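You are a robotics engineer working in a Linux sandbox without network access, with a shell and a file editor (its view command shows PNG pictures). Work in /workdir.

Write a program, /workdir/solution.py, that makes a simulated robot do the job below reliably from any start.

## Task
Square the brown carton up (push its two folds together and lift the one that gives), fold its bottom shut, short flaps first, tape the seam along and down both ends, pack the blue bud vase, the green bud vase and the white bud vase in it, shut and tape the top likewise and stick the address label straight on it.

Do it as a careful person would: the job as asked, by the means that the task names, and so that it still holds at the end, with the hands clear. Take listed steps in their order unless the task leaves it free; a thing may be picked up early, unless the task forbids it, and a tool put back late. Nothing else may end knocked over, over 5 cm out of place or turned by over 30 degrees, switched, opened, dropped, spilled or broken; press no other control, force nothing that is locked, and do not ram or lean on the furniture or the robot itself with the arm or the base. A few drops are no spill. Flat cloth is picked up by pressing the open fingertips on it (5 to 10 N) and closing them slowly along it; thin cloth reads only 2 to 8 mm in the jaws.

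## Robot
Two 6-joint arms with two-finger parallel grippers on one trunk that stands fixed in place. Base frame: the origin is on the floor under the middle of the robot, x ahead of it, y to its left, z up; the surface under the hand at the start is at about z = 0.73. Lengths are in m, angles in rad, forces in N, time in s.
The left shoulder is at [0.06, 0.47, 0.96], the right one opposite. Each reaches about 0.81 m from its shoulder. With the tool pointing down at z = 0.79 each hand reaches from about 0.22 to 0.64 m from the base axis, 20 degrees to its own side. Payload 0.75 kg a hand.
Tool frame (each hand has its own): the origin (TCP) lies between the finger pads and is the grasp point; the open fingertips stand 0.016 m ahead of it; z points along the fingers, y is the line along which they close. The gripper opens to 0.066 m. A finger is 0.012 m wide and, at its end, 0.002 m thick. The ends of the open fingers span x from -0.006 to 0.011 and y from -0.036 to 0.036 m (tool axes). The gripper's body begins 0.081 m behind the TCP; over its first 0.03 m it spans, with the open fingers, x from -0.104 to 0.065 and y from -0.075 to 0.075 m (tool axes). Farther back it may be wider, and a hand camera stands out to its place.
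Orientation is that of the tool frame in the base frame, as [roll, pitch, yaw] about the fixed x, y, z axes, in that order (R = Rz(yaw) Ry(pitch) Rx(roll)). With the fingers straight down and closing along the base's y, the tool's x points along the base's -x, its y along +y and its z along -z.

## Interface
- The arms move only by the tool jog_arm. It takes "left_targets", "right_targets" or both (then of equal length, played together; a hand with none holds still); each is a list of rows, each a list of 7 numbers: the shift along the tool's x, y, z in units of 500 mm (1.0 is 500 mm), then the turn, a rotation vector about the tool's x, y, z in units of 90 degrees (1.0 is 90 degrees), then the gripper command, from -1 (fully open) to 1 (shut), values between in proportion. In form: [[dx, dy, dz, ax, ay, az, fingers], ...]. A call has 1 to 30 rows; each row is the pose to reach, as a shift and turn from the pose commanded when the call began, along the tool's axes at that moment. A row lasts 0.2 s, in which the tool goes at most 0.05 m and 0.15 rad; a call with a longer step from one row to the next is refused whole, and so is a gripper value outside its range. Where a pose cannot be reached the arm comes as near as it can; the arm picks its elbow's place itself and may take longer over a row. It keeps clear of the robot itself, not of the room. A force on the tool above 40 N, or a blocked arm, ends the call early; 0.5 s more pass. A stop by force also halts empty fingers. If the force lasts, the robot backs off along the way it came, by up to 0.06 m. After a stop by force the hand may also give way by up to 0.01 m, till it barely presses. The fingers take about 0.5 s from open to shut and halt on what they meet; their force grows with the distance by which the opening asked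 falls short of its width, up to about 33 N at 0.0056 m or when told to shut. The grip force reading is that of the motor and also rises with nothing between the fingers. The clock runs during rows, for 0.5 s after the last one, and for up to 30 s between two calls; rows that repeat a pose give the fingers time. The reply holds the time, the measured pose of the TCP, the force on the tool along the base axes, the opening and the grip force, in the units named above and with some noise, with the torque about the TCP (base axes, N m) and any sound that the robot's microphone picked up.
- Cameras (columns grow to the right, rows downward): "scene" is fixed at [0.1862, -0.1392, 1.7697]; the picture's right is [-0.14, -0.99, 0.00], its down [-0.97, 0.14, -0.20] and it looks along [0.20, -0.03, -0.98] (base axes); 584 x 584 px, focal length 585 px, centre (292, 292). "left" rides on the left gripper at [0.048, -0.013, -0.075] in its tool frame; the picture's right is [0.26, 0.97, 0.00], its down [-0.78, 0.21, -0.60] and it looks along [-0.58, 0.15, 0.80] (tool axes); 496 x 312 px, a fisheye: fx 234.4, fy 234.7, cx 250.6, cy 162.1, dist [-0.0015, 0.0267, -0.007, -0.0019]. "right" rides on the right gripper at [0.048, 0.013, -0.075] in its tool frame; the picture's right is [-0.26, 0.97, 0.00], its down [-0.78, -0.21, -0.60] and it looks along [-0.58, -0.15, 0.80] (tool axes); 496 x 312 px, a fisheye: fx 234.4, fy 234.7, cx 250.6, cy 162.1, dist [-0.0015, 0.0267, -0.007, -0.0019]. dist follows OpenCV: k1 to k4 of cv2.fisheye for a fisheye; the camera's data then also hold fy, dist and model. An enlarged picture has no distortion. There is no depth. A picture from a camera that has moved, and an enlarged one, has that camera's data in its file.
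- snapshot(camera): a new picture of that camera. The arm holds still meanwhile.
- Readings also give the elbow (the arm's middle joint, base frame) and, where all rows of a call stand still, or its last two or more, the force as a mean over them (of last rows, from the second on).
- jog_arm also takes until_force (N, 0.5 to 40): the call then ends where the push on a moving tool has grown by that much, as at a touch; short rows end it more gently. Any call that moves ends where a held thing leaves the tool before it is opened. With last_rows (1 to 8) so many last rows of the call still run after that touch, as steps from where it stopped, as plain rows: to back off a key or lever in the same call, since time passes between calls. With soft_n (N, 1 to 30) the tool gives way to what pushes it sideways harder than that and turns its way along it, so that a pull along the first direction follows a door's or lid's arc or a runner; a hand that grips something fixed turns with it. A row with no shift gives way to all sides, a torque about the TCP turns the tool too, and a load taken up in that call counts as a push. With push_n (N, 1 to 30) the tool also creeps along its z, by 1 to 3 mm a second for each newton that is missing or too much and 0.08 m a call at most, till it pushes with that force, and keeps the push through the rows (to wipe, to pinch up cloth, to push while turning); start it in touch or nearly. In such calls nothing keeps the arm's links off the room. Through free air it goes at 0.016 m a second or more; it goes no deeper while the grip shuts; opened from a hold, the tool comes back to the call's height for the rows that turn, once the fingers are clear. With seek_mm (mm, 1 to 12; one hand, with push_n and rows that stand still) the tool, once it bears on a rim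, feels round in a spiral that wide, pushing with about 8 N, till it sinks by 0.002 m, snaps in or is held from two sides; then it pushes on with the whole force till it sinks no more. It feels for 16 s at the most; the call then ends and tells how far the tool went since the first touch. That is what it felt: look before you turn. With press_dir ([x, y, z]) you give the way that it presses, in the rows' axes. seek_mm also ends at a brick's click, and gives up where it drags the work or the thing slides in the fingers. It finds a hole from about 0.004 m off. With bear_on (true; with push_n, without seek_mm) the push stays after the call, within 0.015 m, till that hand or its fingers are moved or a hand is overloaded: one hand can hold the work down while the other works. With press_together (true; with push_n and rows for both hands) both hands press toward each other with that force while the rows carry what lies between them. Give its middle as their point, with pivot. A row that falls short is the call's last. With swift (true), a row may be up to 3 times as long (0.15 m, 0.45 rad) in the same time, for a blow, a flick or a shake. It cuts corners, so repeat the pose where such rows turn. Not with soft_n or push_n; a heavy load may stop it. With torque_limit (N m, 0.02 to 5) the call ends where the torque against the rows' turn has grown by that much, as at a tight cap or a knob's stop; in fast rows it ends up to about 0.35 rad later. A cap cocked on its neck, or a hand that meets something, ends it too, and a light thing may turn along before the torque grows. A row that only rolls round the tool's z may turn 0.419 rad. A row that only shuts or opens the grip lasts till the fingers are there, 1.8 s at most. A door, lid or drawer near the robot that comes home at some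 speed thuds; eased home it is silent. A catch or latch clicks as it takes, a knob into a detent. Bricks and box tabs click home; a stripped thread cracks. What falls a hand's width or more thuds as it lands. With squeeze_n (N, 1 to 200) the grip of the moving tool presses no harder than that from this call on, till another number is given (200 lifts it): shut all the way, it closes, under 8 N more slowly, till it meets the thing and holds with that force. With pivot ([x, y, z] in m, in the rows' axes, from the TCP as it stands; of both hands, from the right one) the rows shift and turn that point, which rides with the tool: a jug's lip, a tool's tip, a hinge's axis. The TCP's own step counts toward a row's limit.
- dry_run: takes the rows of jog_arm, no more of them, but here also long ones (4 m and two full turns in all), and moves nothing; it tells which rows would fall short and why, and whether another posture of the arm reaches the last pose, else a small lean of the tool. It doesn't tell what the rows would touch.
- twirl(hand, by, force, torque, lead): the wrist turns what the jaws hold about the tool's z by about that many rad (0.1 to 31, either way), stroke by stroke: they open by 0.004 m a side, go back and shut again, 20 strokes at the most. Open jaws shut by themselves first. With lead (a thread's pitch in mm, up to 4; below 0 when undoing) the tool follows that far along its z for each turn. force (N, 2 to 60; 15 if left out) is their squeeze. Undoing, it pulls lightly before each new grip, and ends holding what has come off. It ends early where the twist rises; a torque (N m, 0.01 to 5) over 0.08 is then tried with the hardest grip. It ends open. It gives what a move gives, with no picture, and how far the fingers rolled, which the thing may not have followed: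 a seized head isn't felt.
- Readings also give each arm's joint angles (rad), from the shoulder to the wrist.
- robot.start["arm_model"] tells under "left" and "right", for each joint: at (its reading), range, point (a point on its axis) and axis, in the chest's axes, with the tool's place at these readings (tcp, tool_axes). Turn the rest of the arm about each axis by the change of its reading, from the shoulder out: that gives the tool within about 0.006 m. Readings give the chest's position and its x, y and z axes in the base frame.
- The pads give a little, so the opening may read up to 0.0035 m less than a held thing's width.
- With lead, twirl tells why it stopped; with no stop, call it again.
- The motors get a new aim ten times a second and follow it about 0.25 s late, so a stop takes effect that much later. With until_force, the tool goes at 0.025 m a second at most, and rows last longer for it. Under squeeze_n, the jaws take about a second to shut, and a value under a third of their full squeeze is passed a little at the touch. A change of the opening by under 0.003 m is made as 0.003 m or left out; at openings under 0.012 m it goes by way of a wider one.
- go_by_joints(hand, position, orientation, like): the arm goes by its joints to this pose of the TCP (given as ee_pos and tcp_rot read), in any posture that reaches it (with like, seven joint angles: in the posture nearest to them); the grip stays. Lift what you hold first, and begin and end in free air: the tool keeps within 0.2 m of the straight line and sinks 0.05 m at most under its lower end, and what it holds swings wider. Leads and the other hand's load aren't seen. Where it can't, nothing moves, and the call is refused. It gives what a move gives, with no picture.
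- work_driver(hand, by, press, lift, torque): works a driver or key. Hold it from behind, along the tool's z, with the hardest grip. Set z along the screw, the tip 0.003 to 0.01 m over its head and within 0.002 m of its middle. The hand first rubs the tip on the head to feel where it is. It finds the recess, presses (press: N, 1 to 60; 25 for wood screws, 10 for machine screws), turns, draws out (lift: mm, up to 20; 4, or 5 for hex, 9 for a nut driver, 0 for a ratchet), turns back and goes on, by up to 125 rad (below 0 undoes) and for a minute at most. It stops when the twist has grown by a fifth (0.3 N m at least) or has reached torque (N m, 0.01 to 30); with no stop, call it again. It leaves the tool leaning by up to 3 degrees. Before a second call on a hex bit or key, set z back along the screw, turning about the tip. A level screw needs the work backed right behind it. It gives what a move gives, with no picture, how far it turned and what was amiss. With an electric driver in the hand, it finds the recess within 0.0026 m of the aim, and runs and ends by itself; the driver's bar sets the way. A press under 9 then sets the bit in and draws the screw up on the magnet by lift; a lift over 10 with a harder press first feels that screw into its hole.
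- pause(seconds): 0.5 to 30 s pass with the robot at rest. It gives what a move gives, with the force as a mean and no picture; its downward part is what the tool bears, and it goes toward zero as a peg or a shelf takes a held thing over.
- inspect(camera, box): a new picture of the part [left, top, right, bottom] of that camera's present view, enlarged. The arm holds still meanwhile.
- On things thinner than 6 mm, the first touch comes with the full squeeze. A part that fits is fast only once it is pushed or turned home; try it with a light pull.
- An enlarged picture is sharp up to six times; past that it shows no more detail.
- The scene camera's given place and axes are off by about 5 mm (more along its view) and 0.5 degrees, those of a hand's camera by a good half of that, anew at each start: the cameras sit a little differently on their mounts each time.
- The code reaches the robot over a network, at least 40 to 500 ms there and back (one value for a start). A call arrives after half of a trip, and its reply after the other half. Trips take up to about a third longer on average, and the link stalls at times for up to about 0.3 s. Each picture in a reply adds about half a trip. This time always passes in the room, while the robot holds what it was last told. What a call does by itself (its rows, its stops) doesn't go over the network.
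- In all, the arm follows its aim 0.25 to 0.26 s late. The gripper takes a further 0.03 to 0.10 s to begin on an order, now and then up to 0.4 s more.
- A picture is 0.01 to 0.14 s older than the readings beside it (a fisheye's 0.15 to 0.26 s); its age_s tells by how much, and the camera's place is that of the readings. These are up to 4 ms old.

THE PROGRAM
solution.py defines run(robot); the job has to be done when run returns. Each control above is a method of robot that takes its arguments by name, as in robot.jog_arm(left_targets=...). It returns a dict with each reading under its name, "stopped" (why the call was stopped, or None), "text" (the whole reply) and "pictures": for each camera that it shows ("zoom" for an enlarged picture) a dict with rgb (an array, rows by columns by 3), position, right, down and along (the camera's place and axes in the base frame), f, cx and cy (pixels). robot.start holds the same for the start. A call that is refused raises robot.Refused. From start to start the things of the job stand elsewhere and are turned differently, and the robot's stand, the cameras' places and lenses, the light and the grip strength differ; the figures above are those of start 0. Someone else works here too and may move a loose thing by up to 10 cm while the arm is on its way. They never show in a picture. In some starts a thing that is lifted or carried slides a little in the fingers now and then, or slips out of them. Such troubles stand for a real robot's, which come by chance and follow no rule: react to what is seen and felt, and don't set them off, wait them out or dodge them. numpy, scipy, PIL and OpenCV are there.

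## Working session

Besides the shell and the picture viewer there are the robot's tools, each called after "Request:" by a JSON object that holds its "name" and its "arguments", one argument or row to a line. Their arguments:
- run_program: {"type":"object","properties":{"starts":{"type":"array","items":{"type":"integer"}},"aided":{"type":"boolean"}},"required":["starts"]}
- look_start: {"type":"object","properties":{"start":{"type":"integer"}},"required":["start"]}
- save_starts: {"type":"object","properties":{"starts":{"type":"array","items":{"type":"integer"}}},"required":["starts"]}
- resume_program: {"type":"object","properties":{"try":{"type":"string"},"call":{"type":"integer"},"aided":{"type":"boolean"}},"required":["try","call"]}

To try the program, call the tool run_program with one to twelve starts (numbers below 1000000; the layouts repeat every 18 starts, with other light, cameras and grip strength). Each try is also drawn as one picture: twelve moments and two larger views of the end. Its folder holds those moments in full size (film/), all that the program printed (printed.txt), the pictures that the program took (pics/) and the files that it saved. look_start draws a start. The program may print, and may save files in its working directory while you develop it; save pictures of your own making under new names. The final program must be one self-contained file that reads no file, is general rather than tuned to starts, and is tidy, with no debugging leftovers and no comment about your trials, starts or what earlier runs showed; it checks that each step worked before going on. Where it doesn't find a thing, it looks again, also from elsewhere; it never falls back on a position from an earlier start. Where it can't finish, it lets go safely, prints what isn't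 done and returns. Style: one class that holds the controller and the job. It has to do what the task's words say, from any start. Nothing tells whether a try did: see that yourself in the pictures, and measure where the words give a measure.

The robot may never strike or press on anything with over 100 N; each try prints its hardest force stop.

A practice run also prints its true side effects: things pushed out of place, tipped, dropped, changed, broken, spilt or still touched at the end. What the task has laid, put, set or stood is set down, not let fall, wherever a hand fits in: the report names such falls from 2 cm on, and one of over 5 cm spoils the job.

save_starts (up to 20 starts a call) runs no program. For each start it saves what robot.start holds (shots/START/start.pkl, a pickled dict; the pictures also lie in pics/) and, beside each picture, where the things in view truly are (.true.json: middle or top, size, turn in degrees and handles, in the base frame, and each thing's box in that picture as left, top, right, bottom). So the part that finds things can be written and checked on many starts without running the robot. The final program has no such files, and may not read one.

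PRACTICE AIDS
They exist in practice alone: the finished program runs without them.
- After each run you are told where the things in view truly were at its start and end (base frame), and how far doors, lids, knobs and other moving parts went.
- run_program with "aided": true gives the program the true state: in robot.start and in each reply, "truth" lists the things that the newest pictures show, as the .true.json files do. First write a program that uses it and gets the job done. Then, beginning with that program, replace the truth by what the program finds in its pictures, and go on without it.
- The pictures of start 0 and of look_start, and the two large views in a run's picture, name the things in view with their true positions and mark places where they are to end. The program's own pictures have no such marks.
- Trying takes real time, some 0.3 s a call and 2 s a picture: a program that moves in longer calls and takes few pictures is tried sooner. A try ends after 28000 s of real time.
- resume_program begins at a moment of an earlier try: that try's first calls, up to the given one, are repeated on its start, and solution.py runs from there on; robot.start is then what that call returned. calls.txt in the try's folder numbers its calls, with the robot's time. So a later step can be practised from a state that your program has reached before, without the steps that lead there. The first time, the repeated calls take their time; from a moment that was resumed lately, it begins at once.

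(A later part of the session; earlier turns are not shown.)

View /workdir/view/a.png

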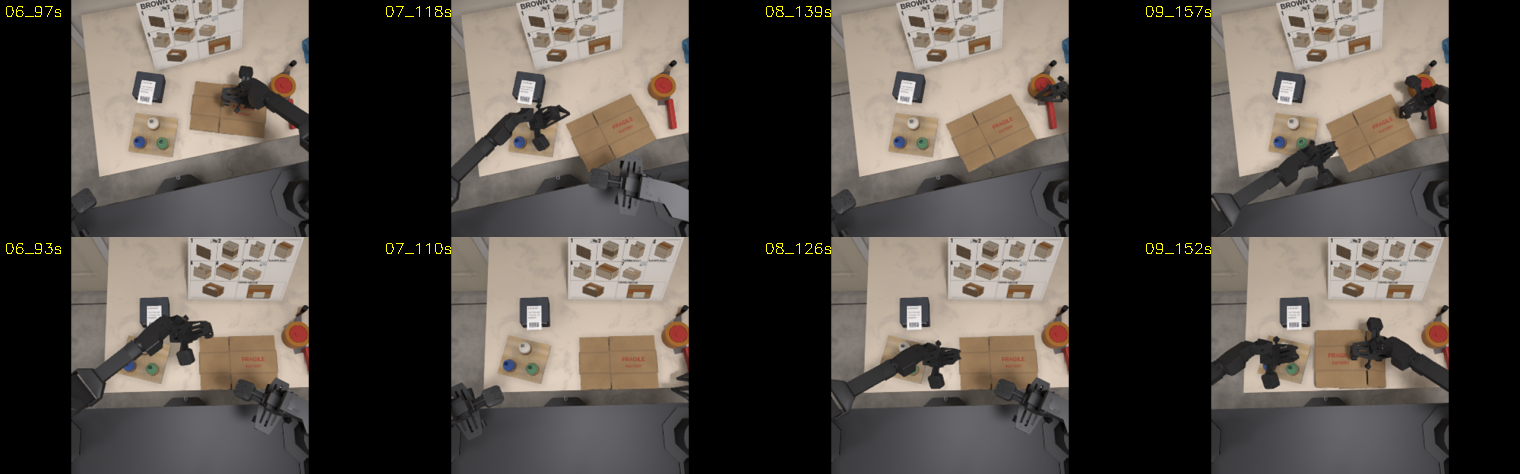

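```bash
cd /workdir && wc -l src/*.py && ls src/x
```

```text
   253 src/1_base.py
   121 src/2_models.py
   186 src/3_vision.py
    45 src/4_calibration.py
   119 src/5_moves.py
   240 src/6_control.py
   107 src/7_find.py
   115 src/8_stages.py
    80 src/dev.py
  1186 src/lib.py
     9 src/t1.py
    14 src/t2.py
    15 src/t3.py
    15 src/t4.py
    19 src/t5.py
    13 src/t6.py
     5 src/t7.py
    29 src/t8.py
    28 src/t_util.py
  2599 total
square.py
survey.py
```

```bash
cd /workdir/src && cat 1_base.py 2_models.py
```

```text
"""Squares a flat carton, shuts and tapes its bottom, packs three vases, shuts and tapes its top and labels it.

The carton's frame has its origin in the middle of the carton, x along the seam toward the near end,
y toward the front wall (the right arm's side) and z along the tube.
"""
import itertools
import re
from collections import namedtuple

import cv2
import numpy as np
from scipy.optimize import least_squares
from scipy.spatial.transform import Rotation

DEG = np.pi / 180
X, Y, Z = np.eye(3)
SIDES = ('left', 'right')
TABLE = 0.73

# Arms
SIGN = {'left': -1.0, 'right': 1.0}
SHOULDER = {'left': np.array([0.06, 0.47, 0.96]), 'right': np.array([0.06, -0.47, 0.96])}
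UPPER_ARM, ELBOW_BEND, FOREARM, HAND = 0.30594, 0.1962, 0.3, 0.1997
JOINT_LOW = np.array([-3.054, -1.815, 0.035, -3.054, -1.8326, -3.054])
JOINT_HIGH = np.array([3.054, 1.2217, 3.1067, 3.054, 2.199, 3.054])
JOINT_FRICTION = np.array([0.0025, 0.018, 0.008, 0.0035, 0.004, 0.0035])
JOINT_STIFFNESS = np.array([140.0, 265, 227, 50, 50, 15])
TIP, WIDE = 0.016, 0.066

# Carton: half of its inner length and width, half heights at the long and short hinges, flap and card
HALF_L, HALF_W, LONG_H, SHORT_H, FLAP, CARD = 0.1, 0.065, 0.048, 0.0445, 0.066, 0.0035
FLAT_SKEW = 2 * DEG


# ---------------------------------------------------------------- geometry

def spin(axis, angle):
    """Rotation about a base axis; an array of angles gives an array of rotations."""
    i, j = (axis + 1) % 3, (axis + 2) % 3
    R = np.zeros(np.shape(angle) + (3, 3))
    R[..., axis, axis] = 1
    R[..., i, i] = R[..., j, j] = np.cos(angle)
    R[..., j, i] = np.sin(angle)
    R[..., i, j] = -R[..., j, i]
    return R


def pose(position, R=np.eye(3)):
    T = np.zeros(np.shape(R)[:-2] + (4, 4))
    T[..., :3, :3], T[..., :3, 3], T[..., 3, 3] = R, position, 1
    return T


def level(x, y, z, yaw):
    return pose([x, y, z], spin(2, yaw))


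def inverse(T):
    return pose(-T[:3, :3].T @ T[:3, 3], T[:3, :3].T)


def apply(T, points):
    """Points given in the frame T (or in each of an array of frames), in the frame that T is given in."""
    points = np.asarray(points, float)
    if T.ndim == 2:
        return points @ T[:3, :3].T + T[:3, 3]
    return points @ T[:, :3, :3].transpose(0, 2, 1) + T[:, None, :3, 3]


def shifted(T, offset):
    return pose(T[:3, 3] + offset, T[:3, :3])


def twist(vector):
    """The pose for a shift and a rotation vector."""
    return pose(vector[:3], Rotation.from_rotvec(vector[3:]).as_matrix())


def rotation_vector(R):
    return Rotation.from_matrix(R).as_rotvec()


def norm(v):
    return np.linalg.norm(v, axis=-1)


def unit(v):
    return np.asarray(v, float) / (norm(v)[..., None] + 1e-12)


def wrap(angle):
    return (angle + np.pi) % (2 * np.pi) - np.pi


def bearing(v):
    return np.arctan2(v[1], v[0])


def toward(heading):
    return np.array([np.cos(heading), np.sin(heading), 0.0])


def apart(A, B):
    """Distance and angle between two poses."""
    return norm(A[:3, 3] - B[:3, 3]), np.arccos(np.clip((np.sum(A[:3, :3] * B[:3, :3]) - 1) / 2, -1, 1))


def between(A, B, count):
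    """So many poses on the straight way from A to B, B being the last."""
    parts = np.arange(1, count + 1)[:, None] / count
    turns = Rotation.from_rotvec(parts * rotation_vector(A[:3, :3].T @ B[:3, :3])).as_matrix()
    return list(pose(A[:3, 3] + parts * (B[:3, 3] - A[:3, 3]), A[:3, :3] @ turns))


def tool(heading, pitch, roll=0.0):
    """Orientation of a tool that points toward a heading, pitch degrees below level; at roll 0 its camera is under it."""
    return spin(2, heading) @ spin(1, (90 + pitch) * DEG) @ spin(2, roll * DEG)


def tip_at(point, R, x=0.003, y=0.0):
    """Tool pose that brings the spot (x, y) of the fingers' end to a point."""
    return pose(np.asarray(point) - R @ [x, y, TIP], R)


def tip_of(T, x=0.003, y=0.0):
    return apply(T, [x, y, TIP])


# ---------------------------------------------------------------- kinematics

def chain(side, q):
    """Tool pose, elbow, wrist and joint axes of a posture, or of an array of postures."""
    s, q = SIGN[side], np.asarray(q).T
    waist = spin(2, s * q[0])
    elbow = SHOULDER[side] + (waist @ spin(1, q[1] + ELBOW_BEND))[..., 2] * UPPER_ARM
    fore = waist @ spin(1, q[1] + q[2])
    wrist = elbow + fore[..., 2] * FOREARM
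    rolled = fore @ spin(2, s * q[3])
    R = rolled @ spin(1, q[4]) @ spin(2, s * q[5])
    axes = [s * waist[..., 2], waist[..., 1], waist[..., 1], s * fore[..., 2], rolled[..., 1], s * R[..., 2]]
    return pose(wrist + R[..., 2] * HAND, R), elbow, wrist, np.array(axes)


def forward(side, q):
    return chain(side, q)[0]


def postures(side, T):
    """The joint angles that give a tool pose: with the wrist bent either way, or none."""
    wrist = T[:3, 3] - HAND * T[:3, 2] - SHOULDER[side]
    cosine = (wrist @ wrist - UPPER_ARM ** 2 - FOREARM ** 2) / (2 * UPPER_ARM * FOREARM)
    if abs(cosine) > 0.975:
        return []
    s, waist, bend = SIGN[side], bearing(wrist), np.arccos(cosine)
    shoulder = (np.arctan2(norm(wrist[:2]), wrist[2]) - ELBOW_BEND
                - np.arctan2(FOREARM * np.sin(bend), UPPER_ARM + FOREARM * cosine))
    M = (spin(2, waist) @ spin(1, shoulder + bend + ELBOW_BEND)).T @ T[:3, :3]
    a, b, c = np.arctan2(M[1, 2], M[0, 2]), np.arccos(np.clip(M[2, 2], -1, 1)), np.arctan2(M[2, 1], -M[2, 0])
    arm = [s * waist, shoulder, bend + ELBOW_BEND]
    return [np.array(arm + [s * a, b, s * c]), np.array(arm + [s * wrap(a + np.pi), -b, s * wrap(c + np.pi)])]


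def give(side, q, force, load):
    """How far the soft joints yield to the arm's weight, to a push with that force and to a load (mass, centre)."""
    T, elbow, wrist, axes = chain(side, q)
    pivots = np.array([SHOULDER[side], SHOULDER[side], elbow, wrist, wrist, wrist])
    upper, fore, hand = elbow - SHOULDER[side], wrist - elbow, T[:3, 3] - wrist
    arms = np.array([0 * Z, 0.068 * upper + 0.034 * fore + 0.035 * hand, 0.02 * fore + 0.008 * hand,
                     0.055 * hand, 0.04 * hand, 0 * Z])
    moments = np.cross(T[:3, 3] - pivots, force) + np.cross(apply(T, load[1]) - pivots, 9.81 * load[0] * Z)
    return np.sum(axes * (np.cross(arms, Z) + moments / JOINT_STIFFNESS[:, None]), axis=1)


def grid(*ranges):
    return np.array(list(itertools.product(*ranges)), float)


def hand_points(side, opening):
    """Points on the outside of a hand, in its tool frame."""
    half = 500 * opening
    fingers = [grid((back, 0, front), (-y - half, -half, half, y + half), [z])
               for back, front, y, z in ((-1, 7, 2, 16), (-10, 12, 10, 0), (-19, 19, 24, -24), (-28, 28, 32, -50))]
    rail = [grid((-20, 0, 20), (-76, -52, 52, 76), (-70, -98)), grid((-40, 30), (-26, 0, 26), (-70, -98))]
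    camera = grid((42, 65), (4 * SIGN[side], 24 * SIGN[side]), (-68, -92))
    housing = grid((-112, -92, -72, -50), (-28, 0, 28), (-94, -134))
    wrist = grid((-32, 0, 32), (-32, 0, 32), (-134, -165, -200, -230))
    return np.vstack(fingers + rail + [camera, housing, wrist]) / 1000


HAND_BALLS = np.array([[0, 0, -0.025], [0, -0.045, -0.085], [0, 0.045, -0.085], [-0.08, 0, -0.114],
                       [0.053, 0, -0.08], [0, 0, -0.14], [0, 0, -0.2]])
BALL_RADII = np.array([0.045, 0.045, 0.045, 0.047, 0.03, 0.05, 0.05] + [0.05] * 5 + [0.06] * 4)


def arm_balls(side, q):
    """Centres of the balls that cover an arm, for an array of postures."""
    T, elbow, wrist, _ = chain(side, q)
    fore = [wrist + (elbow - wrist) * part for part in (0.2, 0.4, 0.6, 0.8, 1.0)]
    upper = [elbow + (SHOULDER[side] - elbow) * part for part in (0.25, 0.5, 0.75, 1.0)]
    return np.concatenate([apply(T, HAND_BALLS), np.stack(fore + upper, axis=1)], axis=1)


def block_distance(block, points):
    """Distance of points from a block (pose, half sizes, or radius and half height); negative inside it."""
    local = (points - block[0][:3, 3]) @ block[0][:3, :3]
    if len(block[1]) == 2:
        local = np.stack([norm(local[..., :2]), local[..., 2]], axis=-1)
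    over = np.abs(local) - block[1]
    return norm(np.maximum(over, 0)) + np.minimum(over.max(axis=-1), 0)


def follow(side, q, poses):
    """Postures for a row of poses, each the nearest to the one before; None if a pose is out of reach."""
    found = []
    for T in poses:
        options = postures(side, T)
        if not options:
            return None
        for option in options:
            option[3::2] = q[3::2] + wrap(option[3::2] - q[3::2])
        q = options[np.abs(np.array(options) - q).sum(axis=1).argmin()]
        found.append(q)
    return np.array(found)


def ease(qs):
    """How far (rad) postures stay from the joints' ends, from a straight arm and from a straight wrist."""
    qs = np.atleast_2d(qs)
    flipped = np.ptp(np.sign(qs[:, 4])) > 0
    return min((qs - JOINT_LOW).min(), (JOINT_HIGH - qs).min(), qs[:, 2].min() - 0.55,
               -0.1 if flipped else np.abs(qs[:, 4]).min() - 0.08)


def easiest(side, poses):
    """The postures that take an arm through poses with the most ease; None if there are none."""
    ways = [follow(side, q, poses) for q in postures(side, poses[0])]
    ways = [qs for qs in ways if qs is not None]
    return max(ways, key=lambda qs: min(ease(qs), 0.3) + 0.01 * np.sign(qs[0, 4])) if ways else None


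def room(side, qs, blocks, points):
    """Distance of an arm, whose hand has these points, from each block (rows) in each posture (columns)."""
    hand, balls = apply(forward(side, qs), points), arm_balls(side, qs)[:, 6:-3]
    return np.array([np.minimum(block_distance(block, hand).min(axis=1),
                                (block_distance(block, balls) - BALL_RADII[6:-3]).min(axis=1)) for block in blocks])


def arm_gap(left, right):
    """Distance between the arms for each pair of postures."""
    spans = norm(arm_balls('left', left)[:, :, None] - arm_balls('right', right)[:, None])
    return (spans - BALL_RADII - BALL_RADII[:, None]).min(axis=(1, 2))


# ---------------------------------------------------------------- shapes of the things, each a list of convex solids

CUBE = grid((0, 1), (0, 1), (0, 1))
RING = np.array([toward(angle) for angle in np.arange(20) * np.pi / 10])
VASE_HEIGHT, VASE_RADIUS, BOARD_TOP, LABEL_Z = 0.07, 0.0265, TABLE + 0.012, TABLE + 0.075
LABEL_HALF = np.array([0.051, 0.03, 0.0001])
BOARD_HALF, FEEDER_HALF = np.array([0.095, 0.085, 0.006]), np.array([0.06, 0.06, 0.0375])
GUN_Z = TABLE + 0.029
GUN_HUB, GUN_HANDLE = np.array([-0.106, 0.06, 0.0]), np.array([-0.229, 0.0335, 0.0015])


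def brick(centre, half):
    return np.asarray(centre) + (2 * CUBE - 1) * half


def drum(centre, *rings):
    """A round solid through the rings (radius, height)."""
    return np.vstack([centre + RING * radius + Z * height for radius, height in rings])


def placed(T, solids):
    return [apply(T, solid) for solid in solids]


def carton(skew, upper, lower):
    """Walls and flaps in the carton's frame; the flaps' angles, inward, go near, front, far, back."""
    u, v = X * HALF_L, toward(skew) * HALF_W
    corners, solids = [u - v, u + v, v - u, -u - v, u - v], []
    for k in range(4):
        start, edge, height = corners[k], corners[k + 1] - corners[k], LONG_H if k % 2 else SHORT_H
        along = edge / np.hypot(edge[0], edge[1])
        out = np.array([along[1], -along[0], 0])
        solids.append(start - Z * height + CUBE @ [edge, 2 * height * Z, out * CARD])
        for up, angle in ((Z, upper[k]), (-Z, lower[k])):
            reach, face = up * np.cos(angle) - out * np.sin(angle), out * np.cos(angle) + up * np.sin(angle)
            hinge = start + along * 0.004 + (out - face) * CARD / 2 + up * height
            solids.append(hinge + CUBE @ [edge - along * 0.008, reach * FLAP, face * CARD])
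    return solids


def lying(x, y, yaw, skew):
    """Frame of a carton that lies on a long wall; its upper flaps are those toward the robot."""
    return pose([x, y, TABLE + CARD + HALF_W * np.sin(skew)], spin(2, yaw) @ spin(0, np.pi / 2))


FLAT_CARTON = carton(FLAT_SKEW, np.zeros(4), np.zeros(4))


def flat_shape(p):
    return placed(lying(*p, FLAT_SKEW), FLAT_CARTON)


def tube_shape(p):
    return placed(lying(*p), carton(p[3], np.zeros(4), np.zeros(4)))


def standing(p, upright):
    """Frame of a carton (x, y, yaw) that stands on its shut bottom, or else on the edges of its open top flaps."""
    return level(p[0], p[1], TABLE + LONG_H + (CARD / 2 if upright else FLAP), p[2])


def box_shape(p, upright):
    """A standing carton: x, y, yaw, skew and the angles of its four upper flaps."""
    return placed(standing(p, upright), carton(p[3], p[4:8], np.full(4, np.pi / 2 * upright)))


def board_shape(p):
    return placed(level(p[0], p[1], TABLE + BOARD_HALF[2], p[2]), [brick(0 * Z, BOARD_HALF)])


def feeder_shape(p):
    return placed(level(p[0], p[1], (TABLE + LABEL_Z) / 2, p[2]), [brick(0 * Z, FEEDER_HALF)])


def label_shape(p):
    return placed(level(p[0], p[1], LABEL_Z, p[2]), [brick(0 * Z, LABEL_HALF)])


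# The red parts of the tape gun. Its frame lies in the roller, x toward the nose, z out of the hub.
GUN_RED = [drum(GUN_HUB, (0.0363, 0.024), (0.0363, 0.027)),
           GUN_HANDLE + drum(0 * Z, (1, -1), (1, 1))[::2, ::-1] * [0.0625, 0.0102, 0.0145]]


def gun_shape(p):
    return placed(level(p[0], p[1], GUN_Z, p[2]), GUN_RED)


GLAZE = [drum(0 * Z, (0.0215, 0.025), (0.0232, 0.032), (0.0208, 0.042), (0.0143, 0.051), (0.008, 0.056)),
         drum(0 * Z, (0.0088, 0.056), (0.0088, 0.064)), drum(0 * Z, (0.0112, 0.0685), (0.0112, 0.07))]


def vase_shape(p):
    """The glazed part of a vase whose foot is at p; below it is a brown sleeve."""
    return placed(pose(p), GLAZE)


def vase_blocks(foot):
    return [(pose(foot + 0.022 * Z), (VASE_RADIUS, 0.022)), (pose(foot + 0.055 * Z), (0.014, 0.015))]


def board_blocks(p):
    return [(level(p[0], p[1], TABLE + BOARD_HALF[2], p[2]), BOARD_HALF)]


def feeder_blocks(p):
    frame = level(p[0], p[1], LABEL_Z, p[2])
    return [(frame @ pose([0.032, 0, -FEEDER_HALF[2]]), FEEDER_HALF), (frame, LABEL_HALF)]


def gun_blocks(p):
    frame = level(p[0], p[1], GUN_Z, p[2])
    return [(frame @ pose(GUN_HUB), (0.056, 0.03)), (frame @ pose([-0.22, 0.03, 0]), (0.075, 0.018, 0.03)),
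            (frame @ pose([-0.03, 0.01, 0]), (0.045, 0.028, 0.03))]


def carton_blocks(solids, frame):
    """A block round the carton's solids, along the axes of a frame."""
    corners = apply(inverse(frame), np.vstack(solids))
    return [(frame @ pose((corners.min(axis=0) + corners.max(axis=0)) / 2), np.ptp(corners, axis=0) / 2)]
```

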